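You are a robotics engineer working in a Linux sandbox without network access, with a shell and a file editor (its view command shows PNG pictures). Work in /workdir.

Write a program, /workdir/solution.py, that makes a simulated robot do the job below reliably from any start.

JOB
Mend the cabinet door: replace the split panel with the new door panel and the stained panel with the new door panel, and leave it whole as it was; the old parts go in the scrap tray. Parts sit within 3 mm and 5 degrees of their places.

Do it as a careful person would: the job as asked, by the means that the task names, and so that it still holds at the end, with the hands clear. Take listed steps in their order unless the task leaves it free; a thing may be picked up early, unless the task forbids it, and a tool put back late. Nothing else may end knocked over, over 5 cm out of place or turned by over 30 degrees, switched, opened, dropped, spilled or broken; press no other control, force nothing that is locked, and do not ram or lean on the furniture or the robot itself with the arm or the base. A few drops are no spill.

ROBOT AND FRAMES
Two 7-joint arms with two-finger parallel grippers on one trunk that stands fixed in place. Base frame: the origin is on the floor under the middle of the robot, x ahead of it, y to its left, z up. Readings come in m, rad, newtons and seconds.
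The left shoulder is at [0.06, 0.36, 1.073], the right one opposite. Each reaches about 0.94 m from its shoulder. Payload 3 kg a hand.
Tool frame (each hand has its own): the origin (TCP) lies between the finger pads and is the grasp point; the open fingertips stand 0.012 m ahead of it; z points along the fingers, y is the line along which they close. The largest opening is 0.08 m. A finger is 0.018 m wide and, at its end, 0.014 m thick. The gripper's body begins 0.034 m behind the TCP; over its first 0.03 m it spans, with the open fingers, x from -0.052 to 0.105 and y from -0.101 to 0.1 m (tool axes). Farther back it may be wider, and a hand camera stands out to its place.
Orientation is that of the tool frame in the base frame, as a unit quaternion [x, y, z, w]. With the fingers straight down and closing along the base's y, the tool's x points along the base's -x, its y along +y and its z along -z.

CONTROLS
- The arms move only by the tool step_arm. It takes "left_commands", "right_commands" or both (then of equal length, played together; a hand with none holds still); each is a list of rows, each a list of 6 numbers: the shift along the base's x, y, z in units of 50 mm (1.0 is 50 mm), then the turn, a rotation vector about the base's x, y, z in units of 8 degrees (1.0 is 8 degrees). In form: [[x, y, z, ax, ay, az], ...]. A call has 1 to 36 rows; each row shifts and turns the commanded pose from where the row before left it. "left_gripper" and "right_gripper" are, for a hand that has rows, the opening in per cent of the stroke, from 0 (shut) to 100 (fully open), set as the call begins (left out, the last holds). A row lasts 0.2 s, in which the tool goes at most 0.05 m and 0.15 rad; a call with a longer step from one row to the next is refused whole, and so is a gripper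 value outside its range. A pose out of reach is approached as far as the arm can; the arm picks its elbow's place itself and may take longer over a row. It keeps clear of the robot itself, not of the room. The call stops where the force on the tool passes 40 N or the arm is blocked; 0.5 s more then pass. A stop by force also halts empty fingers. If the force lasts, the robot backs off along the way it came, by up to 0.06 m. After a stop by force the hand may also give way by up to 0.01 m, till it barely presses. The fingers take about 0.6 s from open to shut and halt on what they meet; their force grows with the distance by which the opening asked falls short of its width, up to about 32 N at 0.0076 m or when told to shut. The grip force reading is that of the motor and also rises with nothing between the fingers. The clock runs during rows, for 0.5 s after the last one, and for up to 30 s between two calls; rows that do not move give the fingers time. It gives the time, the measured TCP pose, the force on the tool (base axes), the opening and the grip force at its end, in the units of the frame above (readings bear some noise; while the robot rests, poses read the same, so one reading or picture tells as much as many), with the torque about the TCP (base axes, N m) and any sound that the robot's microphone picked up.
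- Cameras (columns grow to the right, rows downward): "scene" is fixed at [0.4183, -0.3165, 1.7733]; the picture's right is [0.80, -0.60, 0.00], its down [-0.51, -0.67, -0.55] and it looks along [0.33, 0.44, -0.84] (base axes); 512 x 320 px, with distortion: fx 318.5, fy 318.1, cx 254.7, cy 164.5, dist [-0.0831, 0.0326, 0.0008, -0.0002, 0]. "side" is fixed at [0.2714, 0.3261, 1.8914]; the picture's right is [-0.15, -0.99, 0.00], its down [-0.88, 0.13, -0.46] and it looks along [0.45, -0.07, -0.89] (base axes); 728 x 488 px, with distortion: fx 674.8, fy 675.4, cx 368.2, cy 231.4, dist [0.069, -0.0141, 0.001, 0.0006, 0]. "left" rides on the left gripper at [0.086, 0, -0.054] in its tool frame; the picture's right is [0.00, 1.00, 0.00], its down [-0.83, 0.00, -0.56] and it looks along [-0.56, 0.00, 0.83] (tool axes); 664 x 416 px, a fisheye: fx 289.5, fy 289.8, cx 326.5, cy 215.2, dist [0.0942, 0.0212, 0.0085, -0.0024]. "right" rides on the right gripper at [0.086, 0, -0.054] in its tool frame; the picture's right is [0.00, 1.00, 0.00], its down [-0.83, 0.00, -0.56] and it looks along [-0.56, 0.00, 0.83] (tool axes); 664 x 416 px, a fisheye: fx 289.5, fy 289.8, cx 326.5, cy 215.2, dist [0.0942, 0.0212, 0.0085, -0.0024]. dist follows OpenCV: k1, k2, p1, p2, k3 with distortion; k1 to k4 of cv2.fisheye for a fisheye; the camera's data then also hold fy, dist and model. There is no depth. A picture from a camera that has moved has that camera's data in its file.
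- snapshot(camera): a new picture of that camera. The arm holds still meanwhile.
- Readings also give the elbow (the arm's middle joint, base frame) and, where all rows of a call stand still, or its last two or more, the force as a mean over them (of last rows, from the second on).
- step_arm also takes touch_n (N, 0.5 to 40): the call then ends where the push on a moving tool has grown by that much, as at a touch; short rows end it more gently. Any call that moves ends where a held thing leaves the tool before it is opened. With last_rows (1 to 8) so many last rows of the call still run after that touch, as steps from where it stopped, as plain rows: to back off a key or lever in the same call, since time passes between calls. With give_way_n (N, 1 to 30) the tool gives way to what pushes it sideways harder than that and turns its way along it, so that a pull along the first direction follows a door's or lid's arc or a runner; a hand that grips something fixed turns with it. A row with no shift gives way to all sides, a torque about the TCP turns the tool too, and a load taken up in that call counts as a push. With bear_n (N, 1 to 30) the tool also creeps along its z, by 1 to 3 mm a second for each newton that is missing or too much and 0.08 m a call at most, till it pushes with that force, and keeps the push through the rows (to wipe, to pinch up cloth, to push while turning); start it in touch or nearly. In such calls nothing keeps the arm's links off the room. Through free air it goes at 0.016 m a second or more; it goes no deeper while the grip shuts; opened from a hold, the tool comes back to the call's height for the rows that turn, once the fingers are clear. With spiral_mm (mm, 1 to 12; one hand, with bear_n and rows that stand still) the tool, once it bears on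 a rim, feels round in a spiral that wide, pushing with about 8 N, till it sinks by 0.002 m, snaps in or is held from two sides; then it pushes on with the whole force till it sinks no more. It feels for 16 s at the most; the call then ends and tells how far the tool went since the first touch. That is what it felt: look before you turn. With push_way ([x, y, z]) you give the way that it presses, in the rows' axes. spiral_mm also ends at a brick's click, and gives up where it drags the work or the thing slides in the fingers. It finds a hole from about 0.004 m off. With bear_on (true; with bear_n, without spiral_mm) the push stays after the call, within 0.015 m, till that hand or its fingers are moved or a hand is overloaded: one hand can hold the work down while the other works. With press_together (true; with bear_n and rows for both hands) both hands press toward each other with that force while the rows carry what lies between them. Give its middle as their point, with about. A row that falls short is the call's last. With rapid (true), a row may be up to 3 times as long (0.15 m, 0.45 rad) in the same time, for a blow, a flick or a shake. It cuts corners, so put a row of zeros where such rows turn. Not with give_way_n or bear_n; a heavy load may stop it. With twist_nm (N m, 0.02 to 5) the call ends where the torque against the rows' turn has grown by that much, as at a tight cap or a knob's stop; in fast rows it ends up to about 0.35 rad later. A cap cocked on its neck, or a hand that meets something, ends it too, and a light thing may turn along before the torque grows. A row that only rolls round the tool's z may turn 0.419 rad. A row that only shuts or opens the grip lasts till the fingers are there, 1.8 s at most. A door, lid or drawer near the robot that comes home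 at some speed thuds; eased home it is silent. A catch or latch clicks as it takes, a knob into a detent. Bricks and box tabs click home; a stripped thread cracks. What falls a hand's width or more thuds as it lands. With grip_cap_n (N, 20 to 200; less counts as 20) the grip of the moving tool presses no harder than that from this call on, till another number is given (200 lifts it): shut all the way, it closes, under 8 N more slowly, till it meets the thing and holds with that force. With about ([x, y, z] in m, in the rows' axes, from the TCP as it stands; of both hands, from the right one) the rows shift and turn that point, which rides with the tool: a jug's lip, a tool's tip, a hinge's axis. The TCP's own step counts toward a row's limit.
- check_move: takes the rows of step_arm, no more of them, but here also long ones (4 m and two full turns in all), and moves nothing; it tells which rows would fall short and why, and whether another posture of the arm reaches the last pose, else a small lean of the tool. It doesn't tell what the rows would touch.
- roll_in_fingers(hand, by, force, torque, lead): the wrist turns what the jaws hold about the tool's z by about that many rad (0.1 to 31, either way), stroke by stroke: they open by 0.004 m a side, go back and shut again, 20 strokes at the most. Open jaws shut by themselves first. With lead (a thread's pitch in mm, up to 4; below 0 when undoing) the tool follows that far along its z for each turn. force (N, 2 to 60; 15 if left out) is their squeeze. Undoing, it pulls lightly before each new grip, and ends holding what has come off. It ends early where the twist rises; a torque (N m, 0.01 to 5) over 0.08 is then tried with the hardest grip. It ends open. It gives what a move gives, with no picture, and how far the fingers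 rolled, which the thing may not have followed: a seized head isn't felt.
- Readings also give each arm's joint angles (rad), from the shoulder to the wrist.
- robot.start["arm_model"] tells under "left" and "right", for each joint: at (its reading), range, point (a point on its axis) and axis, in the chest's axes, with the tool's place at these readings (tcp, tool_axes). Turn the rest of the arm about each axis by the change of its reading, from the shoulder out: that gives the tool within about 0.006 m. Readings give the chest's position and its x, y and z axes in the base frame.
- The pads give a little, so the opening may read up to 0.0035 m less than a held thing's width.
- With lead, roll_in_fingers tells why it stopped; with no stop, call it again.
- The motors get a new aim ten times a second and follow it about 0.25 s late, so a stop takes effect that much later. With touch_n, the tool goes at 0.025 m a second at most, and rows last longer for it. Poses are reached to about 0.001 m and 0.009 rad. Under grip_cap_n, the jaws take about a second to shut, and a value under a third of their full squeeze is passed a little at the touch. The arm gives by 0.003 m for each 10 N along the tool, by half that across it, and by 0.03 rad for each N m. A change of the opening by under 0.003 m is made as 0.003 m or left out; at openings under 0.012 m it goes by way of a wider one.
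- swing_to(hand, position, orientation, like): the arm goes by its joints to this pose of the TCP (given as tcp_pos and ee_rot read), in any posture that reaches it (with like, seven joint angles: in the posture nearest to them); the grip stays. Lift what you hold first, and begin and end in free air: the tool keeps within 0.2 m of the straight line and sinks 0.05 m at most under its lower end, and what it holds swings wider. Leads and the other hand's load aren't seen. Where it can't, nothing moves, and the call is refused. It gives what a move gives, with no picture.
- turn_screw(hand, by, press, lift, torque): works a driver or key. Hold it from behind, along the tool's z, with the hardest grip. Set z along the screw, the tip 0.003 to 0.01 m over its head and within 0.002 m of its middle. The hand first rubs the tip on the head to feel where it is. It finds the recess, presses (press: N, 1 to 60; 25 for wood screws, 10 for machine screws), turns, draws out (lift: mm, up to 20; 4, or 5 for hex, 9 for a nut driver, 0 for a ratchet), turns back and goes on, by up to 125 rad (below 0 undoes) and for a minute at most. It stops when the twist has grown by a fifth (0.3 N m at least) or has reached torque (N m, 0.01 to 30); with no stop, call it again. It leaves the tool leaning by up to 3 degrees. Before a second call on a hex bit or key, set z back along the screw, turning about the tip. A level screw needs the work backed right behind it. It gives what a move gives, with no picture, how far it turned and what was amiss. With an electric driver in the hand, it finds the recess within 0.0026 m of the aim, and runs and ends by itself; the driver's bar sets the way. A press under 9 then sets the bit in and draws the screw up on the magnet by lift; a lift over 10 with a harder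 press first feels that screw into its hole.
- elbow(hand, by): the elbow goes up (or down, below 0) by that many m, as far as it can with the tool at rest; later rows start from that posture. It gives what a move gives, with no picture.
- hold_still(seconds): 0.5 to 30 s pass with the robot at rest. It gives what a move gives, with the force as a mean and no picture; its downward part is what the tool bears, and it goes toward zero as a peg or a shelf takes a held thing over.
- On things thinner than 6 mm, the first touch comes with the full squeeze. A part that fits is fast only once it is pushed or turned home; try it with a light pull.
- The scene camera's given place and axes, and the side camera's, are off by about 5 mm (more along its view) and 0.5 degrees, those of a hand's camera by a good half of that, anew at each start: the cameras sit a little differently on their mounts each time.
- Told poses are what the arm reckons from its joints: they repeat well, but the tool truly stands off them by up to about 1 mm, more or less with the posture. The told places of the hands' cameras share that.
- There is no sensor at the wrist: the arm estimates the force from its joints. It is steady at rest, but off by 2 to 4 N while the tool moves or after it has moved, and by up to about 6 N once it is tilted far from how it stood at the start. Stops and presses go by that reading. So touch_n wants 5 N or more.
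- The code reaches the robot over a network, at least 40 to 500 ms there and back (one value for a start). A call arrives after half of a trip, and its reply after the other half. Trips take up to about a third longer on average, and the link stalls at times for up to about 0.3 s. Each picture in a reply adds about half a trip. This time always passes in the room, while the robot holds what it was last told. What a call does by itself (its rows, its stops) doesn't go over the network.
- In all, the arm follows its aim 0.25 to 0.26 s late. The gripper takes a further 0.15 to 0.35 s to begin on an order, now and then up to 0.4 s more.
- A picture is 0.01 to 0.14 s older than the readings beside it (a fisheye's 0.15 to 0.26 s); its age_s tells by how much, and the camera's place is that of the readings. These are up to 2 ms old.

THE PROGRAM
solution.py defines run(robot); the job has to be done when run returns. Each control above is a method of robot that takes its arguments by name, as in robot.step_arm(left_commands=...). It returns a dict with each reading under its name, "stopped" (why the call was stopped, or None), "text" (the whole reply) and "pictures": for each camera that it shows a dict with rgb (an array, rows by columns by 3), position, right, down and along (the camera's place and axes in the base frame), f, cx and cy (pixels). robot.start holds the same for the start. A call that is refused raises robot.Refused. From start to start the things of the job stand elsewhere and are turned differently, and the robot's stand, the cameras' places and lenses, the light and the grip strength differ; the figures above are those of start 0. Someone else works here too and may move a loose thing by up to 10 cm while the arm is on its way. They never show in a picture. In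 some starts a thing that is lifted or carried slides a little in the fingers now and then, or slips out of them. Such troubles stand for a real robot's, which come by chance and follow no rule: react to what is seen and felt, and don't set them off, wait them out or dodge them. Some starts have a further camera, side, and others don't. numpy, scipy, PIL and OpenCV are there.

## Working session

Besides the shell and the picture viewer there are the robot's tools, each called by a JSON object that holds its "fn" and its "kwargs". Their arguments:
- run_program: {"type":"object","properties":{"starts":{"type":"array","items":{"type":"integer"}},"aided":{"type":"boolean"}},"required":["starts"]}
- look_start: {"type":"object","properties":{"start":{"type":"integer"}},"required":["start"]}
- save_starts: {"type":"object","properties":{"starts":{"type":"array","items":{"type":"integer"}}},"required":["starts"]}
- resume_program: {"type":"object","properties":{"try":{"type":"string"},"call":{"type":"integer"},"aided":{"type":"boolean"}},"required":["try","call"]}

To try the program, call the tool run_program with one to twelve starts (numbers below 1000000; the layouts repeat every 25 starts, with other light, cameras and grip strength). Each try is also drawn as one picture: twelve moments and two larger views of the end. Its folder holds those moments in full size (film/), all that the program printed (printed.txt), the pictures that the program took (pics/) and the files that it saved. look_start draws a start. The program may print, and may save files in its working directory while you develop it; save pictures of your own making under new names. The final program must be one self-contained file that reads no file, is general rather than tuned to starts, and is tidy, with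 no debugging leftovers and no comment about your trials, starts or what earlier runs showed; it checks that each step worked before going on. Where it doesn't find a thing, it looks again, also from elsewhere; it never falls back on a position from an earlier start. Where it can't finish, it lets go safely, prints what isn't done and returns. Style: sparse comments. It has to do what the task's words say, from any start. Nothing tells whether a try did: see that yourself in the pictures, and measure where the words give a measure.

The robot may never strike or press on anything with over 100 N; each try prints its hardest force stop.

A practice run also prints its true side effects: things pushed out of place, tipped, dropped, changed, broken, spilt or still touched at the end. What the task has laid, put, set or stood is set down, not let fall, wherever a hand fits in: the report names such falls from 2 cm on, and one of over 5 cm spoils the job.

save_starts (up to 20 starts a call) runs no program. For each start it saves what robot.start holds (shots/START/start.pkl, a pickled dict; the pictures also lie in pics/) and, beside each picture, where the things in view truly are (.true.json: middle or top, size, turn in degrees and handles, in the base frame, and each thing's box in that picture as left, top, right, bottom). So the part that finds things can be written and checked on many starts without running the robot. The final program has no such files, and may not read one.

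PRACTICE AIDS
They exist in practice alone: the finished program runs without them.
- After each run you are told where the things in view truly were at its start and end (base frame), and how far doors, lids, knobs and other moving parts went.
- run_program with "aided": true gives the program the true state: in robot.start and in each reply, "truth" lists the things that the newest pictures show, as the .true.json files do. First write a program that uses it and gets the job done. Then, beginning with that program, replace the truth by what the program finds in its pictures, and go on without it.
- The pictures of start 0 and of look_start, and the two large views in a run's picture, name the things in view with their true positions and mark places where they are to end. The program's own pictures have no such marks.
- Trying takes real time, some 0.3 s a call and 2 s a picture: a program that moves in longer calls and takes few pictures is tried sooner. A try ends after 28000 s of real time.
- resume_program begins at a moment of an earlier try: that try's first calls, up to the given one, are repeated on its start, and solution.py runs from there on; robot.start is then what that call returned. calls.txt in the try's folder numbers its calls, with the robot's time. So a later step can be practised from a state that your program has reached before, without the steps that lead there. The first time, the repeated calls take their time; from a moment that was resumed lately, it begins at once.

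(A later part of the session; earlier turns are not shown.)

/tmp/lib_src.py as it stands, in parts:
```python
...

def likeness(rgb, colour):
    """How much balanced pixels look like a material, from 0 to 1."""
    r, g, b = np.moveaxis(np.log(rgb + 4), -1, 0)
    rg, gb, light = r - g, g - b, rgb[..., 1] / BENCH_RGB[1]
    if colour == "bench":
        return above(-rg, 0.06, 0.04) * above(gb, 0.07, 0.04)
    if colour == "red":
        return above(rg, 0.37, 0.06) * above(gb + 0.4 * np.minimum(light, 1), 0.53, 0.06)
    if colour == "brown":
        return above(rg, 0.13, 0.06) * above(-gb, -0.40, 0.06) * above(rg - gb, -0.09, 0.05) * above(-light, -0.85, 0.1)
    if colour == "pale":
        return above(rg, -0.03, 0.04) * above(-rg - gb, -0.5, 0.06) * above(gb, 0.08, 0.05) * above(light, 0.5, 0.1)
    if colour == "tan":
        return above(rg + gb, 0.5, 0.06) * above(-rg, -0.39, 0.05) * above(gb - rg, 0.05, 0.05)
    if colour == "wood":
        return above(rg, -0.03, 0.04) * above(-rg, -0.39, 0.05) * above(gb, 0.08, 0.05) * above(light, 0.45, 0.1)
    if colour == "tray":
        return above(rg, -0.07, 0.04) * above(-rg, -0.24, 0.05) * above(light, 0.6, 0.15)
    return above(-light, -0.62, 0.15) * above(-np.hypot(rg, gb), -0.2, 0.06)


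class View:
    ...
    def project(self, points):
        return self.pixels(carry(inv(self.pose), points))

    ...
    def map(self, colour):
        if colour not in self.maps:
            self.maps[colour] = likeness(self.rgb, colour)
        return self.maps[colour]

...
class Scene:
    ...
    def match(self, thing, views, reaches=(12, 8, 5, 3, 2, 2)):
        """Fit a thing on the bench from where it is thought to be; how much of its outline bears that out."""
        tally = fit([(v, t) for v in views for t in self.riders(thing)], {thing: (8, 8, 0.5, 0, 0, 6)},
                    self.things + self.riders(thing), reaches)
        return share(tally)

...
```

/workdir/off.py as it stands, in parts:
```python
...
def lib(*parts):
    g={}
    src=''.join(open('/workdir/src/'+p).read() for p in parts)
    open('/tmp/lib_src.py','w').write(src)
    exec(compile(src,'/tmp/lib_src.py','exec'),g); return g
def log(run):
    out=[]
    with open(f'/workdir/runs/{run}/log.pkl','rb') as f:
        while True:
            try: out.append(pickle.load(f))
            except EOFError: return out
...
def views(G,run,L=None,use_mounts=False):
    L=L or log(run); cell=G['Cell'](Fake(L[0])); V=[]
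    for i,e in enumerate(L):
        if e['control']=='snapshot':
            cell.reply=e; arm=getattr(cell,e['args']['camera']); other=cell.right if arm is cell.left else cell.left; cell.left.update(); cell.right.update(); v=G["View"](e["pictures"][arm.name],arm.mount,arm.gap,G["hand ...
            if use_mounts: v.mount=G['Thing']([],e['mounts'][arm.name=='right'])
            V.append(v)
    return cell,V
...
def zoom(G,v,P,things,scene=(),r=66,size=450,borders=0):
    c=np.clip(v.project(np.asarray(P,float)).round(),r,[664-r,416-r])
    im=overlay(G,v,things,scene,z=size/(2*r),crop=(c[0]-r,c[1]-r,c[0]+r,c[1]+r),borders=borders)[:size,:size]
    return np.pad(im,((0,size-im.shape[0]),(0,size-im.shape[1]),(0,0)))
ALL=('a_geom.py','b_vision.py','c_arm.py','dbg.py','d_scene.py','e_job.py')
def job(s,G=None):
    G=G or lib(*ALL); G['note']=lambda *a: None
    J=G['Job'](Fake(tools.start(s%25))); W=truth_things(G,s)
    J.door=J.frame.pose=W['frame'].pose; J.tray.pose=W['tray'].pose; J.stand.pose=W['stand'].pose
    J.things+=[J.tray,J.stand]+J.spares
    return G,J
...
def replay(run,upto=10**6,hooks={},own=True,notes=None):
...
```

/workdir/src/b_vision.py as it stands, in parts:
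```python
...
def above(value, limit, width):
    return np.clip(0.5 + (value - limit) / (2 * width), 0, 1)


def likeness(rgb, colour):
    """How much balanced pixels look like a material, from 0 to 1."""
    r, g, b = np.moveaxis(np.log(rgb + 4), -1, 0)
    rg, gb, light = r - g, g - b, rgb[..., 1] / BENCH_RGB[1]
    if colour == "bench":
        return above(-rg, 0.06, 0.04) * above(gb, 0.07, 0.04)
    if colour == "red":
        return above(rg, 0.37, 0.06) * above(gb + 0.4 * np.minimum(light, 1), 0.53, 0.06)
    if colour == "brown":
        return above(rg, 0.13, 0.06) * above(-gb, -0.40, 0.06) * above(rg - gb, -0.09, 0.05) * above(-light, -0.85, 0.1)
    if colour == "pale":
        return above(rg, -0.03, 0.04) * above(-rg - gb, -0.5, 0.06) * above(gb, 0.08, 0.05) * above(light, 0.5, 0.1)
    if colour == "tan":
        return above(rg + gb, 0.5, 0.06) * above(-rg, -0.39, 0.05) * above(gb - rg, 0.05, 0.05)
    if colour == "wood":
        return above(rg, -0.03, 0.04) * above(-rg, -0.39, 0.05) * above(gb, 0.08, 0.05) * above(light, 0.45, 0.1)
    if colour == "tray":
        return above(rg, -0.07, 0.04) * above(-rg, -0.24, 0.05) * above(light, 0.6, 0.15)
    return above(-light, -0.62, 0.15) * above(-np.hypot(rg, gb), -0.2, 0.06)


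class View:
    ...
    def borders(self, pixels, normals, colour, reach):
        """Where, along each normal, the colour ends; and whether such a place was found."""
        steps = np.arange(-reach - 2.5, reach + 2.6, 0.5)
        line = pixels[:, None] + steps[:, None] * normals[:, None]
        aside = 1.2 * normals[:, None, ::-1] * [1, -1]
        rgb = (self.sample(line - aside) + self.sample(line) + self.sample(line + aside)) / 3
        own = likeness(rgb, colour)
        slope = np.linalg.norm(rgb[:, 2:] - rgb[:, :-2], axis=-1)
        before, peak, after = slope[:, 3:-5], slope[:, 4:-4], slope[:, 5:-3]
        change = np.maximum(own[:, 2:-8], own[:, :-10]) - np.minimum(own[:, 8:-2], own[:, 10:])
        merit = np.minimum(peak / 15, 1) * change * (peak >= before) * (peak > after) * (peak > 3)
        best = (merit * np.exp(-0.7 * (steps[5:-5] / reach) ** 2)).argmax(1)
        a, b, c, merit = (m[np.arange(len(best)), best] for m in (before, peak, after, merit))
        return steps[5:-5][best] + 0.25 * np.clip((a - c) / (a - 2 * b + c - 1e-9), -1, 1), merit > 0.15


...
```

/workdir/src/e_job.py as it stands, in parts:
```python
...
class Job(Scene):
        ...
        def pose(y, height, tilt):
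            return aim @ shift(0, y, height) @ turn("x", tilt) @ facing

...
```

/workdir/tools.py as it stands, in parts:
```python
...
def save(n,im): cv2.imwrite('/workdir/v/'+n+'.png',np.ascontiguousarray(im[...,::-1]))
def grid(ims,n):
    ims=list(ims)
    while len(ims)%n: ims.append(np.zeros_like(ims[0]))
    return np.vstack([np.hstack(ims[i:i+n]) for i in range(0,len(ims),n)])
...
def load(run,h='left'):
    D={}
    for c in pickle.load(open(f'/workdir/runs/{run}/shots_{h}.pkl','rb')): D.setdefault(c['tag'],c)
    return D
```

{"fn": "run_program", "kwargs": {"starts": [10,11,12,13,14,15,16,17,18,19,20,21], "aided": true}}

```text
start 10: the program ran to its end; ended at 475 s after 193 calls; force stops 0; side effects: none; picture: runs/019_start10/film.png
truly, at the start (base frame, m): door rail middle [0.71, 0.24, 0.911], turned -90.0 degrees; door panel middle [0.705, 0.525, 0.802], turned -112.0 degrees; door panel middle [0.761, 0.502, 0.802], turned -112.0 degrees; door panel middle [0.71, 0.139, 0.841], turned -90.0 degrees; walnut peg middle [0.7, 0.399, 0.911], turned -90.0 degrees; walnut peg middle [0.7, 0.081, 0.911], turned -90.0 degrees; split panel middle [0.71, 0.341, 0.841], turned -90.0 degrees; stained panel middle [0.71, 0.24, 0.841], turned -90.0 degrees; scrap tray inside top [0.711, -0.131, 0.746], turned -93.0 degrees; panelled door frame middle [0.71, 0.24, 0.842], turned -90.0 degrees
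truly, at the end (base frame, m): door rail middle [0.71, 0.24, 0.911], turned -90.0 degrees; door panel middle [0.71, 0.342, 0.841], turned -90.0 degrees; door panel middle [0.709, 0.241, 0.841], turned -90.0 degrees; door panel middle [0.71, 0.14, 0.841], turned -90.0 degrees; walnut peg middle [0.7, 0.4, 0.911], turned -90.0 degrees; walnut peg middle [0.7, 0.082, 0.911], turned -90.0 degrees; split panel middle [0.738, -0.082, 0.752], turned 85.0 degrees; stained panel middle [0.738, -0.158, 0.754], turned -96.0 degrees; scrap tray inside top [0.711, -0.131, 0.746], turned -93.0 degrees; panelled door frame middle [0.71, 0.241, 0.842], turned -90.0 degrees; panel stand middle [0.733, 0.514, 0.764], turned -112.0 degrees

start 11: the program ran to its end; ended at 437 s after 196 calls; force stops 0; side effects: none; picture: runs/019_start11/film.png
truly, at the start (base frame, m): door rail middle [0.71, 0.29, 0.911], turned -90.0 degrees; door panel middle [0.697, 0.601, 0.802], turned -108.0 degrees; door panel middle [0.754, 0.582, 0.802], turned -108.0 degrees; door panel middle [0.71, 0.189, 0.841], turned -90.0 degrees; walnut peg middle [0.7, 0.449, 0.911], turned -90.0 degrees; walnut peg middle [0.7, 0.131, 0.911], turned -90.0 degrees; split panel middle [0.71, 0.391, 0.841], turned -90.0 degrees; stained panel middle [0.71, 0.29, 0.841], turned -90.0 degrees; scrap tray inside top [0.699, -0.091, 0.746], turned -113.0 degrees; scrap tray middle [0.699, -0.091, 0.757], turned -113.0 degrees; panelled door frame middle [0.71, 0.29, 0.842], turned -90.0 degrees
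truly, at the end (base frame, m): door rail middle [0.71, 0.29, 0.911], turned -90.0 degrees; door panel middle [0.71, 0.391, 0.841], turned -90.0 degrees; door panel middle [0.71, 0.291, 0.841], turned -90.0 degrees; door panel middle [0.71, 0.189, 0.841], turned -90.0 degrees; walnut peg middle [0.7, 0.449, 0.911], turned -90.0 degrees; walnut peg middle [0.7, 0.131, 0.911], turned 90.0 degrees; split panel middle [0.742, -0.058, 0.752], turned 65.0 degrees; stained panel middle [0.702, -0.14, 0.752], turned -113.0 degrees; scrap tray inside top [0.699, -0.091, 0.746], turned -113.0 degrees; panelled door frame middle [0.71, 0.29, 0.842], turned -90.0 degrees; panel stand middle [0.726, 0.592, 0.764], turned -108.0 degrees

start 12: the program ran to its end; ended at 417 s after 188 calls; force stops 0; side effects: none; picture: runs/019_start12/film.png
truly, at the start (base frame, m): door rail middle [0.71, 0.29, 0.911], turned -90.0 degrees; door panel middle [0.71, 0.595, 0.802], turned -112.0 degrees; door panel middle [0.766, 0.573, 0.802], turned -112.0 degrees; door panel middle [0.71, 0.189, 0.841], turned -90.0 degrees; walnut peg middle [0.7, 0.449, 0.911], turned -90.0 degrees; walnut peg middle [0.7, 0.131, 0.911], turned -90.0 degrees; split panel middle [0.71, 0.391, 0.841], turned -90.0 degrees; stained panel middle [0.71, 0.29, 0.841], turned -90.0 degrees; scrap tray inside top [0.739, -0.066, 0.746], turned -80.0 degrees; panelled door frame middle [0.71, 0.29, 0.842], turned -90.0 degrees
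truly, at the end (base frame, m): door rail middle [0.71, 0.289, 0.911], turned -90.0 degrees; door panel middle [0.709, 0.39, 0.841], turned -90.0 degrees; door panel middle [0.71, 0.289, 0.841], turned -90.0 degrees; door panel middle [0.71, 0.189, 0.841], turned -90.0 degrees; walnut peg middle [0.7, 0.449, 0.911], turned -90.0 degrees; walnut peg middle [0.7, 0.131, 0.911], turned 90.0 degrees; split panel middle [0.755, -0.015, 0.752], turned 96.0 degrees; stained panel middle [0.775, -0.106, 0.752], turned -80.0 degrees; scrap tray inside top [0.739, -0.066, 0.746], turned -80.0 degrees; panelled door frame middle [0.71, 0.29, 0.842], turned -90.0 degrees; panel stand middle [0.738, 0.584, 0.764], turned -112.0 degrees

start 13: the program ran to its end; ended at 404 s after 184 calls; force stops 0; side effects: none; picture: runs/019_start13/film.png
truly, at the start (base frame, m): door rail middle [0.71, 0.29, 0.911], turned -90.0 degrees; door panel middle [0.658, 0.568, 0.802], turned -88.0 degrees; door panel middle [0.718, 0.571, 0.802], turned -88.0 degrees; door panel middle [0.71, 0.189, 0.841], turned -90.0 degrees; walnut peg middle [0.7, 0.449, 0.911], turned -90.0 degrees; walnut peg middle [0.7, 0.131, 0.911], turned -90.0 degrees; split panel middle [0.71, 0.391, 0.841], turned -90.0 degrees; stained panel middle [0.71, 0.29, 0.841], turned -90.0 degrees; scrap tray inside top [0.666, -0.094, 0.746], turned -91.0 degrees; scrap tray middle [0.666, -0.094, 0.757], turned -91.0 degrees; panelled door frame middle [0.71, 0.29, 0.842], turned -90.0 degrees; leaflet middle [0.973, 0.035, 0.873], turned -78.0 degrees
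truly, at the end (base frame, m): door rail middle [0.71, 0.29, 0.911], turned -90.0 degrees; door panel middle [0.71, 0.391, 0.841], turned -90.0 degrees; door panel middle [0.71, 0.291, 0.841], turned -90.0 degrees; door panel middle [0.71, 0.189, 0.841], turned -90.0 degrees; walnut peg middle [0.7, 0.449, 0.911], turned -90.0 degrees; walnut peg middle [0.7, 0.131, 0.911], turned -90.0 degrees; split panel middle [0.694, -0.046, 0.752], turned 87.0 degrees; stained panel middle [0.692, -0.141, 0.752], turned -91.0 degrees; scrap tray inside top [0.666, -0.094, 0.746], turned -91.0 degrees; panelled door frame middle [0.71, 0.29, 0.842], turned -90.0 degrees; panel stand middle [0.688, 0.57, 0.764], turned -88.0 degrees

start 14: the program ran to its end; ended at 429 s after 185 calls; force stops 0; side effects: none; picture: runs/019_start14/film.png
truly, at the start (base frame, m): door rail middle [0.71, 0.29, 0.911], turned -90.0 degrees; door panel middle [0.678, 0.647, 0.802], turned -114.0 degrees; door panel middle [0.733, 0.623, 0.802], turned -114.0 degrees; door panel middle [0.71, 0.189, 0.841], turned -90.0 degrees; walnut peg middle [0.7, 0.449, 0.911], turned -90.0 degrees; walnut peg middle [0.7, 0.131, 0.911], turned -90.0 degrees; split panel middle [0.71, 0.391, 0.841], turned -90.0 degrees; stained panel middle [0.71, 0.29, 0.841], turned -90.0 degrees; scrap tray inside top [0.682, -0.075, 0.746], turned -99.0 degrees; scrap tray middle [0.682, -0.075, 0.757], turned -99.0 degrees
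truly, at the end (base frame, m): door rail middle [0.71, 0.289, 0.911], turned -90.0 degrees; door panel middle [0.709, 0.39, 0.841], turned -90.0 degrees; door panel middle [0.709, 0.29, 0.841], turned -90.0 degrees; door panel middle [0.71, 0.189, 0.841], turned -90.0 degrees; walnut peg middle [0.7, 0.449, 0.911], turned -90.0 degrees; walnut peg middle [0.7, 0.131, 0.911], turned -90.0 degrees; split panel middle [0.714, -0.033, 0.752], turned 79.0 degrees; stained panel middle [0.702, -0.124, 0.752], turned -99.0 degrees; scrap tray inside top [0.682, -0.075, 0.746], turned -99.0 degrees; panelled door frame middle [0.71, 0.29, 0.842], turned -90.0 degrees; panel stand middle [0.705, 0.635, 0.764], turned -114.0 degrees

start 15: the program ran to its end; ended at 432 s after 194 calls; force stops 0; side effects: none; picture: runs/019_start15/film.png
truly, at the start (base frame, m): door rail middle [0.71, 0.29, 0.911], turned -90.0 degrees; door panel middle [0.701, 0.554, 0.802], turned -80.0 degrees; door panel middle [0.76, 0.564, 0.802], turned -80.0 degrees; door panel middle [0.71, 0.189, 0.841], turned -90.0 degrees; walnut peg middle [0.7, 0.449, 0.911], turned -90.0 degrees; walnut peg middle [0.7, 0.131, 0.911], turned -90.0 degrees; split panel middle [0.71, 0.391, 0.841], turned -90.0 degrees; stained panel middle [0.71, 0.29, 0.841], turned -90.0 degrees; scrap tray inside top [0.76, -0.095, 0.746], turned -98.0 degrees; panelled door frame middle [0.71, 0.29, 0.842], turned -90.0 degrees
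truly, at the end (base frame, m): door rail middle [0.71, 0.291, 0.911], turned -90.0 degrees; door panel middle [0.709, 0.393, 0.841], turned -90.0 degrees; door panel middle [0.709, 0.291, 0.841], turned -90.0 degrees; door panel middle [0.71, 0.19, 0.841], turned -90.0 degrees; walnut peg middle [0.7, 0.45, 0.911], turned -90.0 degrees; walnut peg middle [0.7, 0.132, 0.911], turned -89.0 degrees; split panel middle [0.793, -0.048, 0.752], turned 82.0 degrees; stained panel middle [0.785, -0.126, 0.754], turned -98.0 degrees; scrap tray inside top [0.76, -0.094, 0.746], turned -98.0 degrees; panelled door frame middle [0.71, 0.291, 0.842], turned -90.0 degrees; panel stand middle [0.731, 0.559, 0.764], turned -80.0 degrees

start 16: the program ran to its end; ended at 418 s after 188 calls; force stops 0; side effects: none; picture: runs/019_start16/film.png
truly, at the start (base frame, m): door rail middle [0.71, 0.29, 0.911], turned -90.0 degrees; door panel middle [0.607, 0.59, 0.802], turned -92.0 degrees; door panel middle [0.667, 0.588, 0.802], turned -92.0 degrees; door panel middle [0.71, 0.189, 0.841], turned -90.0 degrees; walnut peg middle [0.7, 0.449, 0.911], turned -90.0 degrees; walnut peg middle [0.7, 0.131, 0.911], turned -90.0 degrees; split panel middle [0.71, 0.391, 0.841], turned -90.0 degrees; stained panel middle [0.71, 0.29, 0.841], turned -90.0 degrees; scrap tray inside top [0.725, -0.094, 0.746], turned -66.0 degrees; panel stand middle [0.637, 0.589, 0.764], turned -92.0 degrees; panelled door frame middle [0.71, 0.29, 0.842], turned -90.0 degrees
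truly, at the end (base frame, m): door rail middle [0.71, 0.291, 0.911], turned -90.0 degrees; door panel middle [0.709, 0.392, 0.841], turned -90.0 degrees; door panel middle [0.71, 0.291, 0.841], turned -90.0 degrees; door panel middle [0.71, 0.19, 0.841], turned -90.0 degrees; walnut peg middle [0.7, 0.45, 0.911], turned -90.0 degrees; walnut peg middle [0.7, 0.132, 0.911], turned -90.0 degrees; split panel middle [0.726, -0.04, 0.752], turned 113.0 degrees; stained panel middle [0.761, -0.11, 0.754], turned -67.0 degrees; scrap tray inside top [0.725, -0.094, 0.746], turned -66.0 degrees; panelled door frame middle [0.71, 0.291, 0.842], turned -90.0 degrees; panel stand middle [0.637, 0.589, 0.764], turned -92.0 degrees

start 17: the program ran to its end; ended at 451 s after 199 calls; force stops 0; side effects: none; picture: runs/019_start17/film.png
truly, at the start (base frame, m): door rail middle [0.71, 0.29, 0.911], turned -90.0 degrees; door panel middle [0.681, 0.605, 0.802], turned -127.0 degrees; door panel middle [0.729, 0.569, 0.802], turned -127.0 degrees; door panel middle [0.71, 0.189, 0.841], turned -90.0 degrees; walnut peg middle [0.7, 0.449, 0.911], turned -90.0 degrees; walnut peg middle [0.7, 0.131, 0.911], turned -90.0 degrees; split panel middle [0.71, 0.391, 0.841], turned -90.0 degrees; stained panel middle [0.71, 0.29, 0.841], turned -90.0 degrees; scrap tray inside top [0.697, -0.032, 0.746], turned -89.0 degrees; panelled door frame middle [0.71, 0.29, 0.842], turned -90.0 degrees; panel stand middle [0.705, 0.587, 0.764], turned -127.0 degrees; scrap tray middle [0.697, -0.032, 0.757], turned -89.0 degrees
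truly, at the end (base frame, m): door rail middle [0.71, 0.29, 0.911], turned -90.0 degrees; door panel middle [0.709, 0.391, 0.841], turned -90.0 degrees; door panel middle [0.709, 0.29, 0.841], turned -90.0 degrees; door panel middle [0.71, 0.189, 0.841], turned -90.0 degrees; walnut peg middle [0.7, 0.449, 0.911], turned -90.0 degrees; walnut peg middle [0.7, 0.131, 0.911], turned -90.0 degrees; split panel middle [0.724, 0.014, 0.752], turned 90.0 degrees; stained panel middle [0.722, -0.077, 0.752], turned -89.0 degrees; scrap tray inside top [0.697, -0.032, 0.746], turned -89.0 degrees; panelled door frame middle [0.71, 0.29, 0.842], turned -90.0 degrees; panel stand middle [0.705, 0.587, 0.764], turned -127.0 degrees; scrap tray middle [0.697, -0.032, 0.757], turned -89.0 degrees

start 18: the program ran to its end; ended at 413 s after 185 calls; force stops 0; side effects: none; picture: runs/019_start18/film.png
truly, at the start (base frame, m): door rail middle [0.71, 0.29, 0.911], turned -90.0 degrees; door panel middle [0.768, 0.563, 0.802], turned -84.0 degrees; door panel middle [0.827, 0.569, 0.802], turned -84.0 degrees; door panel middle [0.71, 0.189, 0.841], turned -90.0 degrees; walnut peg middle [0.7, 0.449, 0.911], turned -90.0 degrees; walnut peg middle [0.7, 0.131, 0.911], turned -90.0 degrees; split panel middle [0.71, 0.391, 0.841], turned -90.0 degrees; stained panel middle [0.71, 0.29, 0.841], turned -90.0 degrees; scrap tray inside top [0.742, -0.087, 0.746], turned -115.0 degrees; panelled door frame middle [0.71, 0.29, 0.842], turned -90.0 degrees
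truly, at the end (base frame, m): door rail middle [0.71, 0.289, 0.911], turned -90.0 degrees; door panel middle [0.71, 0.391, 0.841], turned -90.0 degrees; door panel middle [0.71, 0.289, 0.841], turned -90.0 degrees; door panel middle [0.71, 0.188, 0.841], turned -90.0 degrees; walnut peg middle [0.7, 0.448, 0.911], turned -90.0 degrees; walnut peg middle [0.7, 0.13, 0.911], turned -89.0 degrees; split panel middle [0.787, -0.057, 0.752], turned 63.0 degrees; stained panel middle [0.749, -0.141, 0.752], turned -115.0 degrees; scrap tray inside top [0.742, -0.087, 0.746], turned -115.0 degrees; panelled door frame middle [0.71, 0.289, 0.842], turned -90.0 degrees; panel stand middle [0.798, 0.566, 0.764], turned -84.0 degrees

start 19: the program ran to its end; ended at 418 s after 185 calls; force stops 0; side effects: none; picture: runs/019_start19/film.png
truly, at the start (base frame, m): door rail middle [0.71, 0.34, 0.911], turned -90.0 degrees; door panel middle [0.678, 0.665, 0.802], turned -109.0 degrees; door panel middle [0.735, 0.646, 0.802], turned -109.0 degrees; door panel middle [0.71, 0.239, 0.841], turned -90.0 degrees; walnut peg middle [0.7, 0.499, 0.911], turned -90.0 degrees; walnut peg middle [0.7, 0.181, 0.911], turned -90.0 degrees; split panel middle [0.71, 0.441, 0.841], turned -90.0 degrees; stained panel middle [0.71, 0.34, 0.841], turned -90.0 degrees; scrap tray inside top [0.676, -0.033, 0.746], turned -99.0 degrees; scrap tray middle [0.676, -0.033, 0.757], turned -99.0 degrees; panelled door frame middle [0.71, 0.34, 0.842], turned -90.0 degrees
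truly, at the end (base frame, m): door rail middle [0.71, 0.339, 0.911], turned -90.0 degrees; door panel middle [0.709, 0.441, 0.841], turned -90.0 degrees; door panel middle [0.71, 0.34, 0.841], turned -90.0 degrees; door panel middle [0.71, 0.239, 0.841], turned -90.0 degrees; walnut peg middle [0.7, 0.499, 0.911], turned -90.0 degrees; walnut peg middle [0.7, 0.181, 0.911], turned -90.0 degrees; split panel middle [0.693, 0.013, 0.752], turned 79.0 degrees; stained panel middle [0.691, -0.082, 0.752], turned -99.0 degrees; scrap tray inside top [0.676, -0.033, 0.746], turned -99.0 degrees; panelled door frame middle [0.71, 0.34, 0.842], turned -90.0 degrees; panel stand middle [0.707, 0.656, 0.764], turned -109.0 degrees

start 20: the program ran to its end; ended at 430 s after 186 calls; force stops 0; side effects: none; picture: runs/019_start20/film.png
truly, at the start (base frame, m): door rail middle [0.71, 0.29, 0.911], turned -90.0 degrees; door panel middle [0.747, 0.565, 0.802], turned -62.0 degrees; door panel middle [0.8, 0.594, 0.802], turned -62.0 degrees; door panel middle [0.71, 0.189, 0.841], turned -90.0 degrees; walnut peg middle [0.7, 0.449, 0.911], turned -90.0 degrees; walnut peg middle [0.7, 0.131, 0.911], turned -90.0 degrees; split panel middle [0.71, 0.391, 0.841], turned -90.0 degrees; stained panel middle [0.71, 0.29, 0.841], turned -90.0 degrees; scrap tray inside top [0.686, -0.044, 0.746], turned -78.0 degrees; scrap tray middle [0.686, -0.044, 0.757], turned -78.0 degrees
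truly, at the end (base frame, m): door rail middle [0.71, 0.29, 0.911], turned -90.0 degrees; door panel middle [0.709, 0.392, 0.841], turned -90.0 degrees; door panel middle [0.709, 0.291, 0.841], turned -90.0 degrees; door panel middle [0.71, 0.19, 0.841], turned -90.0 degrees; walnut peg middle [0.7, 0.449, 0.911], turned -90.0 degrees; walnut peg middle [0.7, 0.131, 0.911], turned -90.0 degrees; split panel middle [0.702, 0.009, 0.752], turned 98.0 degrees; stained panel middle [0.723, -0.084, 0.752], turned -78.0 degrees; scrap tray inside top [0.686, -0.044, 0.746], turned -78.0 degrees; panelled door frame middle [0.71, 0.29, 0.842], turned -90.0 degrees; panel stand middle [0.773, 0.58, 0.764], turned -62.0 degrees; scrap tray middle [0.686, -0.044, 0.757], turned -78.0 degrees

start 21: the program ran to its end; ended at 396 s after 183 calls; force stops 0; side effects: none; picture: runs/019_start21/film.png
truly, at the start (base frame, m): door rail middle [0.71, 0.29, 0.911], turned -90.0 degrees; door panel middle [0.61, 0.596, 0.802], turned -88.0 degrees; door panel middle [0.67, 0.598, 0.802], turned -88.0 degrees; door panel middle [0.71, 0.189, 0.841], turned -90.0 degrees; walnut peg middle [0.7, 0.449, 0.911], turned -90.0 degrees; walnut peg middle [0.7, 0.131, 0.911], turned -90.0 degrees; split panel middle [0.71, 0.391, 0.841], turned -90.0 degrees; stained panel middle [0.71, 0.29, 0.841], turned -90.0 degrees; scrap tray inside top [0.69, -0.057, 0.746], turned -93.0 degrees; scrap tray middle [0.69, -0.057, 0.757], turned -93.0 degrees; panelled door frame middle [0.71, 0.29, 0.842], turned -90.0 degrees; panel stand middle [0.64, 0.597, 0.764], turned -88.0 degrees
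truly, at the end (base frame, m): door rail middle [0.71, 0.289, 0.911], turned -90.0 degrees; door panel middle [0.71, 0.39, 0.841], turned -90.0 degrees; door panel middle [0.71, 0.289, 0.841], turned -90.0 degrees; door panel middle [0.71, 0.188, 0.841], turned -90.0 degrees; walnut peg middle [0.7, 0.448, 0.911], turned -90.0 degrees; walnut peg middle [0.7, 0.13, 0.911], turned -90.0 degrees; split panel middle [0.716, -0.056, 0.752], turned 86.0 degrees; stained panel middle [0.715, -0.116, 0.757], turned -94.0 degrees; scrap tray inside top [0.69, -0.057, 0.746], turned -93.0 degrees; panelled door frame middle [0.71, 0.289, 0.842], turned -90.0 degrees; panel stand middle [0.64, 0.597, 0.764], turned -88.0 degrees
```

```bash
cd /workdir && cp -r src bak/v2 && cat > brief.sh <<'E'
#!/bin/bash
# one line per run: misses, peg results, printed
for r in "$@"; do echo "== $r $(cat runs/$r/printed.txt | head -3 | tr '\n' ' ')"; awk '/^#/{n=$1; if($0~/passed its limit|held thing/) print "  ",n,"FORCE/LOST",$3; next} /^(MISS|DROP)/{print "  ",n,$0} /^snap/{s=s substr($2,1,1)} /^peg out/{s=s " " $3 "/" $4 " "} /^feed/{f=f " " $3} /^gauge/{g=g " " $2} /^locate (brown|red)/{print "  ",n,"search",$2} END{print "   pegs",s,"| short",f,"| gauge",g}' runs/$r/log.txt | cut -c1-200; done
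E
chmod +x brief.sh; ./brief.sh 019_start{10..21}; python3 events.py 019_start{10..21} | cut -c1-130
```

```text
== 019_start10 
   #83 MISS fit_panel the part caught on its way in
   #150 search brown
   pegs F 0.63/-4.3 T 0.45/0.2 F 0.7/-4.1 T 0.62/0.3  | short  103.7 2.2 2.2 0.1 | gauge  0.45 0.45 0.83 0.74 0.69 0.73 0.77 0.83 0.77 0.8 0.65 0.71
== 019_start11 
   #84 MISS fit_panel the part caught on its way in
   #172 search brown
   pegs F 0.78/-4.5 T 0.77/-0.1 F 0.74/-4.7 T 0.75/0.5  | short  103.2 1.9 2.0 0.1 | gauge  0.55 0.49 0.8 0.72 0.69 0.7 0.85 0.76 0.86 0.77 0.71 0.75
== 019_start12 
   #162 search brown
   #164 search brown
   pegs T 0.76/0.1 F 0.71/0.6 F 0.7/-3.8 T 0.75/0.4  | short  1.5 1.4 -0.3 | gauge  0.61 0.37 0.82 0.76 0.73 0.84 0.81 0.86 0.78 0.73 0.74
== 019_start13 
   #162 search brown
   pegs F 0.62/-1.3 T 0.55/0.2 F 0.74/-1.7 T 0.57/0.3  | short  0.8 1.1 0.1 | gauge  0.38 0.52 0.81 0.63 0.64 0.79 0.81 0.77 0.85 0.73 0.73
== 019_start14 
   #162 search brown
   pegs F 0.61/-4.6 T 0.57/0.3 F 0.57/-2.3 T 0.66/0.4  | short  0.7 0.9 -0.1 | gauge  0.35 0.4 0.84 0.71 0.7 0.82 0.82 0.81 0.82 0.65 0.76
== 019_start15 
   #143 search brown
   #184 MISS press_peg a peg does not go home
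   pegs F 0.43/-4.4 T 0.36/0.2 F 0.54/-4.3 F 0.69/-4.3  0.61/-4.3 T 0.54/0.1  | short  1.1 1.7 -0.0 | gauge  0.52 0.44 0.83 0.74 0.74 0.8 0.83 0.82 0.79 0.71 0.73
== 019_start16 
   pegs T 0.64/-0.9 F 0.76/0.1 T 0.74/-0.5 F 0.76/0.2  | short  2.2 2.3 0.0 | gauge  0.44 0.47 0.82 0.72 0.69 0.81 0.75 0.83 0.83 0.68 0.75
== 019_start17 
   #165 search brown
   #167 search brown
   #169 search brown
   #171 search brown
   #173 search brown
   #175 search brown
   #177 search brown
   pegs F 0.57/-5.0 T 0.5/-0.0 F 0.65/-5.3 T 0.68/0.3  | short  1.0 1.5 -0.2 | gauge  0.38 0.38 0.81 0.69 0.64 0.77 0.74 0.77 0.78 0.73 0.64
== 019_start18 
   pegs F 0.72/-1.7 T 0.66/0.0 F 0.76/-4.1 T 0.64/-0.0  | short  2.2 1.6 0.3 | gauge  0.45 0.52 0.81 0.73 0.67 0.8 0.8 0.81 0.81 0.73 0.69
== 019_start19 
   pegs F 0.71/-2.4 T 0.71/0.2 F 0.76/-4.4 T 0.73/0.2  | short  1.1 1.6 0.7 | gauge  0.65 0.44 0.82 0.7 0.7 0.81 0.73 0.75 0.83 0.73 0.69
== 019_start20 
   pegs F 0.76/-7.5 T 0.66/0.0 F 0.73/-6.8 T 0.67/0.0  | short  0.9 1.9 0.2 | gauge  0.48 0.53 0.83 0.71 0.67 0.83 0.78 0.78 0.83 0.71 0.73
== 019_start21 
   pegs F 0.72/-2.0 T 0.57/0.3 T 0.64/-0.4 F 0.61/-0.1  | short  0.4 1.7 -0.4 | gauge  0.52 0.35 0.83 0.71 0.72 0.8 0.81 0.85 0.8 0.73 0.71
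== 019_start10 193 calls
 #100 scrap<persist<mend stained panel slid [ 0. -0.  6.] gap 0.0113 at [0.71  0.24  0.964]
 #167 persist<mend walnut peg moved [7. 0. 0.] 0.0 since #166 to [0.702 0.399 0.911]
 #177 go<bring<fit_peg walnut peg slid [0. 0. 3.] gap 0.0135 at [0.664 0.081 0.908]
 #188 persist<mend walnut peg moved [ 7. -1.  0.] 1.0 since #187 to [0.702 0.081 0.911]
== 019_start11 196 calls
 #168 persist<mend walnut peg moved [7. 0. 0.] 0.0 since #167 to [0.702 0.449 0.911]
 #172 go<approach<fit_peg walnut peg moved [-11. -77.   1.] 140.0 since #171 to [0.621 0.095 0.748]
 #191 persist<mend walnut peg moved [8. 0. 0.] 1.0 since #190 to [0.702 0.131 0.911]
== 019_start12 188 calls
 #162 go<approach<fit_peg walnut peg moved [-21.  89.   0.] 246.0 since #161 to [0.608 0.262 0.747]
 #164 go<approach<fit_peg walnut peg moved [-3. 10.  0.] 0.0 since #163 to [0.604 0.273 0.747]
 #183 persist<mend walnut peg moved [6. 0. 0.] 1.0 since #182 to [0.702 0.131 0.911]
== 019_start13 184 calls
 #158 persist<mend walnut peg moved [4. 0. 0.] 0.0 since #157 to [0.702 0.448 0.911]
 #179 persist<mend walnut peg moved [4. 0. 0.] -1.0 since #178 to [0.702 0.131 0.911]
== 019_start14 185 calls
 #158 persist<mend walnut peg moved [7. 0. 0.] 0.0 since #157 to [0.702 0.448 0.911]
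 #179 persist<mend walnut peg moved [5. 0. 0.] 0.0 since #178 to [0.702 0.131 0.911]
== 019_start15 194 calls
 #62 persist<mend split panel slid [11.  3. 18.] gap 0.0066 at [ 0.811 -0.044  0.795]
 #160 persist<mend walnut peg moved [7. 0. 0.] -1.0 since #159 to [0.702 0.449 0.911]
 #189 persist<mend walnut peg moved [7. 0. 0.] 1.0 since #188 to [0.702 0.132 0.911]
== 019_start16 188 calls
== 019_start17 199 calls
 #161 persist<mend walnut peg moved [7. 0. 0.] -1.0 since #160 to [0.702 0.448 0.911]
 #194 persist<mend walnut peg moved [7. 0. 0.] 1.0 since #193 to [0.702 0.131 0.911]
== 019_start18 185 calls
 #53 scrap<persist<mend split panel slid [ 0. -0.  6.] gap 0.0115 at [0.71  0.391 1.001]
 #159 persist<mend walnut peg moved [4. 0. 0.] 0.0 since #158 to [0.702 0.448 0.911]
 #180 persist<mend walnut peg moved [7. 0. 0.] 1.0 since #179 to [0.702 0.13  0.911]
== 019_start19 185 calls
 #112 go<bring<line_up door panel slid [-1.  0.  5.] gap 0.0112 at [0.71  0.341 0.974]
 #159 persist<mend walnut peg moved [5. 0. 0.] 0.0 since #158 to [0.702 0.498 0.911]
 #180 persist<mend walnut peg moved [7. 0. 0.] 1.0 since #179 to [0.702 0.181 0.911]
== 019_start20 186 calls
 #53 scrap<persist<mend split panel slid [ 1.  0. 20.] gap 0.0055 at [0.709 0.39  0.986]
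 #159 persist<mend walnut peg moved [9. 0. 0.] -1.0 since #158 to [0.702 0.449 0.911]
 #181 persist<mend walnut peg moved [8. 0. 0.] 1.0 since #180 to [0.702 0.131 0.911]
== 019_start21 183 calls
 #58 go<approach<scrap split panel slid [ 2. -2.  1.] gap 0.0114 at [ 0.723 -0.055  0.874]
 #157 persist<mend walnut peg moved [4. 0. 0.] 0.0 since #156 to [0.702 0.448 0.911]
```

```bash
cd /workdir && cat > /tmp/t20.py <<'E'
import sys; sys.path.insert(0,'/workdir')
from off import *
import pickle
def one(run):
    out=[]
    def insp(G,J,R,o):
        o(); T=R.L[R.n-1].get('truth'); 
        T=[t for e in R.L[R.n-4:R.n] for t in e['truth'] if 'centre' in t]
        p=J.held.pose[:3,3]; t=min(T,key=lambda t:np.linalg.norm(np.array(t['centre'])-p))
        f=[t for t in T if t['name']=='panelled door frame'][-1]
        out.append((run,R.n,t['name'],(p-np.array(t['centre']))*1000,(J.frame.pose[:3,3]-np.array(f['centre']))*1000,p[1]-J.frame.pose[1,3]))
    replay(run,hooks={'inspect':insp})
    return out
from multiprocessing import Pool
A=sum(Pool(2).map(one,['019_start%d'%s for s in range(10,22)]),[])
for name in 'split panel','stained panel','door panel','door rail':
    for outer in 1,0:
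        B=[a for a in A if a[2]==name and (a[5]>.05)==outer]
        if B:
            d=np.array([a[3]-a[4] for a in B]); print(name,outer,len(B),'rel',d.mean(0).round(1),d.std(0).round(1),'part',np.mean([a[3] for a in B],0).round(1),'frame',np.mean([a[4] for a in B],0).round(1), 'y',d[:,1].round(1))
E
python3 /tmp/t20.py 2>&1 | grep -v replay
```

```text
split panel 1 12 rel [-0.1 -0.1  1.3] [0.5 0.7 0.6] part [-0.3 -0.   0.4] frame [-0.2  0.1 -0.8] y [-1.  -0.2 -0.5  0.8 -1.4  0.  -0.7  0.  -0.2  0.2  0.8  0.5]
stained panel 0 12 rel [-0.1 -0.1  1.1] [0.4 0.6 0.6] part [-0.2 -0.5  0.3] frame [-0.  -0.3 -0.8] y [-0.7  0.2 -0.1  0.8 -1.  -0.  -0.8 -0.3 -1.1  1.   0.3  0.3]
door panel 1 14 rel [-0.1 -0.5  1.1] [0.3 0.5 0.6] part [-0.1 -0.2  0.3] frame [-0.   0.3 -0.9] y [-1.  -0.5 -0.1 -0.5 -0.8  0.3 -0.9 -0.9 -1.3 -0.8 -0.2 -0.8  0.2  0.1]
door panel 0 12 rel [-0.3 -0.4  1.5] [0.3 0.5 0.5] part [-0.4 -0.3  0.7] frame [-0.1  0.1 -0.8] y [-0.3 -0.6 -0.8  0.2 -1.5  0.2 -0.9 -0.6 -0.   0.1  0.1 -0.1]
door rail 0 12 rel [-0.   0.6  0.5] [0.3 0.6 0.3] part [ 0.   0.  -0.4] frame [ 0.1 -0.6 -0.8] y [-0.6  0.7 -0.1  1.   0.4  1.   0.6  0.3  0.6  1.5  0.8  1.2]
```

```bash
cd /workdir && grep -h "locate brown" runs/019_start{10,13,14,15,17}/log.txt | sed 's/np.float64//g; s/array//g' | cut -c1-110; cat > /tmp/t21.py <<'E'
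import sys; sys.path.insert(0,'/workdir')
from off import *
ims=[]
for s in 10,13,14,15,17,19:
    got=[]
    def loc(G,J,R,o,thing,views,**k):
        if thing.solids is G['PEG'] and (not got or got[-1][0] is not thing):
            sc=J.match(thing,views); got.append((thing,)); v=views[0]
            im=zoom(G,v,thing.pose[:3,3],[thing],J.things,r=55,size=300,borders=2); cv2.putText(im,'%d %.2f'%(s,sc),(5,20),0,.6,(255,255,255),2); ims.append(im)
        return o(thing,views,**k)
    replay('019_start%d'%s,hooks={'locate':loc})
save('a',grid(ims,4))
E
python3 /tmp/t21.py | grep -v replay
```

```text
locate brown [((0.62), ([0.629, 0.358])), ((0.2), ([0.656, 0.364])), ((0.16), ([0.656, 0.35 ]))]
locate brown [((0.65), ([0.632, 0.173])), ((0.24), ([0.637, 0.169])), ((0.24), ([0.637, 0.169]))]
locate brown [((0.61), ([0.632, 0.175])), ((0.18), ([0.646, 0.172])), ((0.19), ([0.663, 0.167]))]
locate brown [((0.62), ([0.629, 0.415])), ((0.31), ([0.657, 0.417])), ((0.31), ([0.657, 0.417]))]
locate brown [((0.52), ([0.631, 0.174])), ((0.16), ([0.646, 0.171])), ((0.06), ([0.66 , 0.176]))]
locate brown [((0.85), ([0.632, 0.175])), ((0.39), ([0.635, 0.172])), ((0.43), ([ 0.969, -0.103]))]
locate brown [((0.49), ([0.631, 0.174])), ((0.17), ([0.646, 0.171])), ((0.21), ([0.661, 0.172]))]
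locate brown [((0.86), ([0.632, 0.175])), ((0.56), ([0.657, 0.179])), ((0.5), ([0.654, 0.173]))]
locate brown [((0.31), ([0.636, 0.175])), ((0.16), ([0.645, 0.172])), ((0.16), ([0.645, 0.172]))]
locate brown [((0.84), ([0.632, 0.175])), ((0.56), ([0.658, 0.179])), ((0.45), ([ 0.969, -0.103]))]
locate brown [((0.65), ([0.631, 0.174])), ((0.13), ([0.647, 0.173])), ((0.13), ([0.647, 0.173]))]
```

View /workdir/v/a.png

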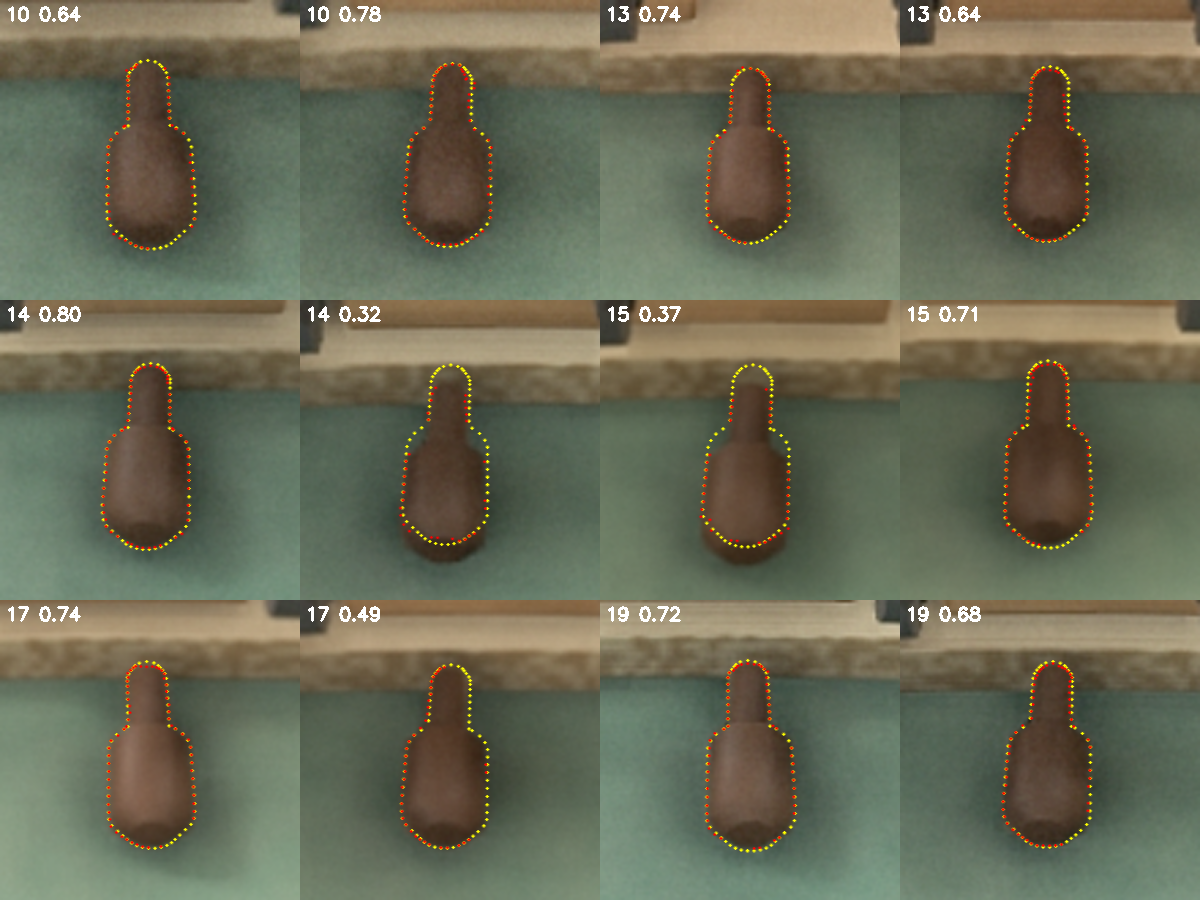

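```bash
cd /workdir && cat > /tmp/t22.py <<'E'
import sys; sys.path.insert(0,'/workdir')
from off import *
import pickle
cases=[]
for s in range(10,22):
    got=[]
    def loc(G,J,R,o,thing,views,**k):
        r=o(thing,views,**k)
        if thing.solids is G['PEG']:
            v=views[0]; e=R.L[R.n-1]
            t=min([t for t in e['truth'] if t['name']=='walnut peg'],key=lambda t:np.linalg.norm(np.array(t['centre'])-thing.pose[:3,3]))
            A=[J.frame,J.rail,*J.pegs,*J.panels,J.tray,J.stand,*J.spares]
            cases.append(dict(s=s,n=R.n,pic=v.picture,mount=v.mount.pose,gap=J.arm.gap,pose=thing.pose,truth=t,poses=[a.pose for a in A],i=A.index(thing),ok=r))
        return r
    replay('019_start%d'%s,hooks={'locate':loc})
pickle.dump(cases,open('/tmp/pegcases.pkl','wb')); print(len(cases))
G=lib(*ALL); c=[c for c in cases if c['s']==17][1]
v=G['View'](c['pic'],G['Thing']([],c['mount']),c['gap'],[])
p=v.project(G['carry'](c['pose'],[-.008,0,0])).round().astype(int)
row=v.rgb[p[1]-1:p[1]+2].mean(0)
for x in list(range(p[0]-21,p[0]-10))+list(range(p[0]+11,p[0]+21)):
    r,g,b=np.log(row[x]+4); print(x-p[0],row[x].round(),round(r-g,2),round(g-b,2),round(G['likeness'](row[x],'brown'),2))
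E
python3 /tmp/t22.py | grep -v replay
```

```text
33
-21 [50. 61. 46.] -0.18 0.27 0.0
-20 [49. 60. 45.] -0.19 0.27 0.0
-19 [48. 59. 44.] -0.19 0.26 0.0
-18 [48. 58. 44.] -0.18 0.25 0.0
-17 [47. 56. 43.] -0.17 0.25 0.0
-16 [46. 55. 42.] -0.17 0.26 0.0
-15 [44. 54. 40.] -0.17 0.27 0.0
-14 [42. 51. 38.] -0.18 0.26 0.0
-13 [41. 49. 37.] -0.18 0.27 0.0
-12 [40. 48. 36.] -0.17 0.26 0.0
-11 [39. 48. 36.] -0.18 0.26 0.0
11 [78. 56. 41.] 0.3 0.3 1.0
12 [78. 58. 42.] 0.29 0.3 1.0
13 [78. 58. 42.] 0.28 0.29 1.0
14 [78. 57. 42.] 0.29 0.29 1.0
15 [78. 57. 42.] 0.29 0.29 1.0
16 [76. 56. 42.] 0.28 0.28 1.0
17 [74. 54. 40.] 0.29 0.28 1.0
18 [69. 51. 37.] 0.29 0.29 1.0
19 [65. 47. 34.] 0.3 0.31 1.0
20 [60. 44. 30.] 0.29 0.32 1.0
```

```bash
cd /workdir && cat > /tmp/t23.py <<'E'
import sys; sys.path.insert(0,'/workdir')
from off import *
import pickle
cases=pickle.load(open('/tmp/pegcases.pkl','rb'))
G=lib(*ALL); c=[c for c in cases if c['s']==17][1]
v=G['View'](c['pic'],G['Thing']([],c['mount']),c['gap'],[])
p=v.project(np.array(c['truth']['centre'])-[.008,0,0]).round().astype(int)
row=v.rgb[p[1]-1:p[1]+2].mean(0)
for x in list(range(p[0]-20,p[0]-11))+list(range(p[0]+12,p[0]+20)):
    r,g,b=np.log(row[x]+4); print(x-p[0],row[x].round(),round(r-g,2),round(g-b,2),round(G['likeness'](row[x],'brown'),2))
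E
python3 /tmp/t23.py
```

```text
-20 [43. 52. 39.] -0.18 0.27 0.0
-19 [42. 51. 38.] -0.18 0.26 0.0
-18 [41. 50. 37.] -0.18 0.26 0.0
-17 [40. 49. 37.] -0.17 0.26 0.0
-16 [40. 48. 36.] -0.17 0.26 0.0
-15 [39. 46. 34.] -0.16 0.27 0.0
-14 [39. 43. 31.] -0.08 0.28 0.0
-13 [40. 38. 27.] 0.05 0.31 0.0
-12 [43. 35. 23.] 0.2 0.35 0.0
12 [71. 51. 37.] 0.31 0.28 1.0
13 [66. 47. 34.] 0.32 0.3 1.0
14 [61. 43. 30.] 0.32 0.32 1.0
15 [57. 42. 28.] 0.29 0.34 0.91
16 [55. 43. 30.] 0.22 0.33 0.27
17 [53. 48. 34.] 0.09 0.3 0.0
18 [49. 52. 39.] -0.04 0.27 0.0
19 [47. 55. 42.] -0.14 0.24 0.0
```

```bash
cd /workdir && cat > /tmp/t24.py <<'E'
import sys; sys.path.insert(0,'/workdir')
from off import *
import pickle
cases=pickle.load(open('/tmp/pegcases.pkl','rb'))
G=lib(*ALL); out=[]
for c in cases:
    G,J=job(c['s'],G); A=[J.frame,J.rail,*J.pegs,*J.panels,J.tray,J.stand,*J.spares]
    for a,p in zip(A,c['poses']): a.pose=p
    v=G['View'](c['pic'],G['Thing']([],c['mount']),c['gap'],[]); peg=A[c['i']]
    if np.linalg.norm(peg.pose[:3,3]-c['truth']['centre'])>.01: continue
    r=[]
    for dx in 0,.004,-.004:
        peg.pose=G['shift'](dx,dx/2)@c['pose']; sc=J.match(peg,[v]); r+=[sc,1000*np.linalg.norm(peg.pose[:2,3]-c['truth']['centre'][:2])]
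    out.append(r)
out=np.array(out); print(np.sort(out[:,0]).round(2)); print('err',np.sort(out[:,1::2].ravel()).round(1)[-14:], 'scores of bad',out[:,0::2][out[:,1::2]>2.5].round(2))
E
python3 /tmp/t24.py
python3 - <<'E'
p='/workdir/src/b_vision.py'; s=open(p).read()
s=s.replace('''        return above(rg, 0.13, 0.06) * above(-gb, -0.40, 0.06) * above(rg - gb, -0.09, 0.05) * above(-light, -0.85, 0.1)
''','''        shade = np.maximum(0.5 - light, 0)
        return (above(rg + 0.3 * shade, 0.13, 0.06) * above(0.3 * shade - gb, -0.40, 0.06)
                * above(rg - gb + 0.9 * shade, -0.09, 0.05) * above(-light, -0.85, 0.1))
''')
s=s.replace("merit = np.minimum(peak / 15, 1) * change","strong = np.minimum(4 + 0.1 * rgb[:, 5:-5].mean(-1), 15)\n        merit = np.minimum(peak / strong, 1) * change")
open(p,'w').write(s)
E
python3 /tmp/t24.py
```

```text
[0.31 0.49 0.49 0.57 0.61 0.61 0.64 0.65 0.65 0.65 0.66 0.7  0.7  0.7  0.71 0.72 0.74 0.74 0.75 0.77 0.78 0.8  0.8  0.81 0.81 0.83 0.84 0.84 0.84 0.84 0.86 0.87 0.87]
err [2.  2.  2.  2.  2.  2.  2.1 2.1 2.6 2.6 2.6 4.4 4.7 4.7] scores of bad [0.61 0.61 0.64 0.27 0.31 0.31]
[0.72 0.75 0.8  0.81 0.81 0.81 0.81 0.81 0.82 0.82 0.82 0.82 0.83 0.84 0.84 0.84 0.84 0.84 0.84 0.84 0.84 0.84 0.85 0.85 0.85 0.85 0.86 0.86 0.87 0.87 0.87 0.87 0.87]
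err [1.7 1.7 1.9 1.9 1.9 1.9 1.9 2.  2.  2.  2.  2.6 2.6 2.6] scores of bad [0.72 0.72 0.72]
```

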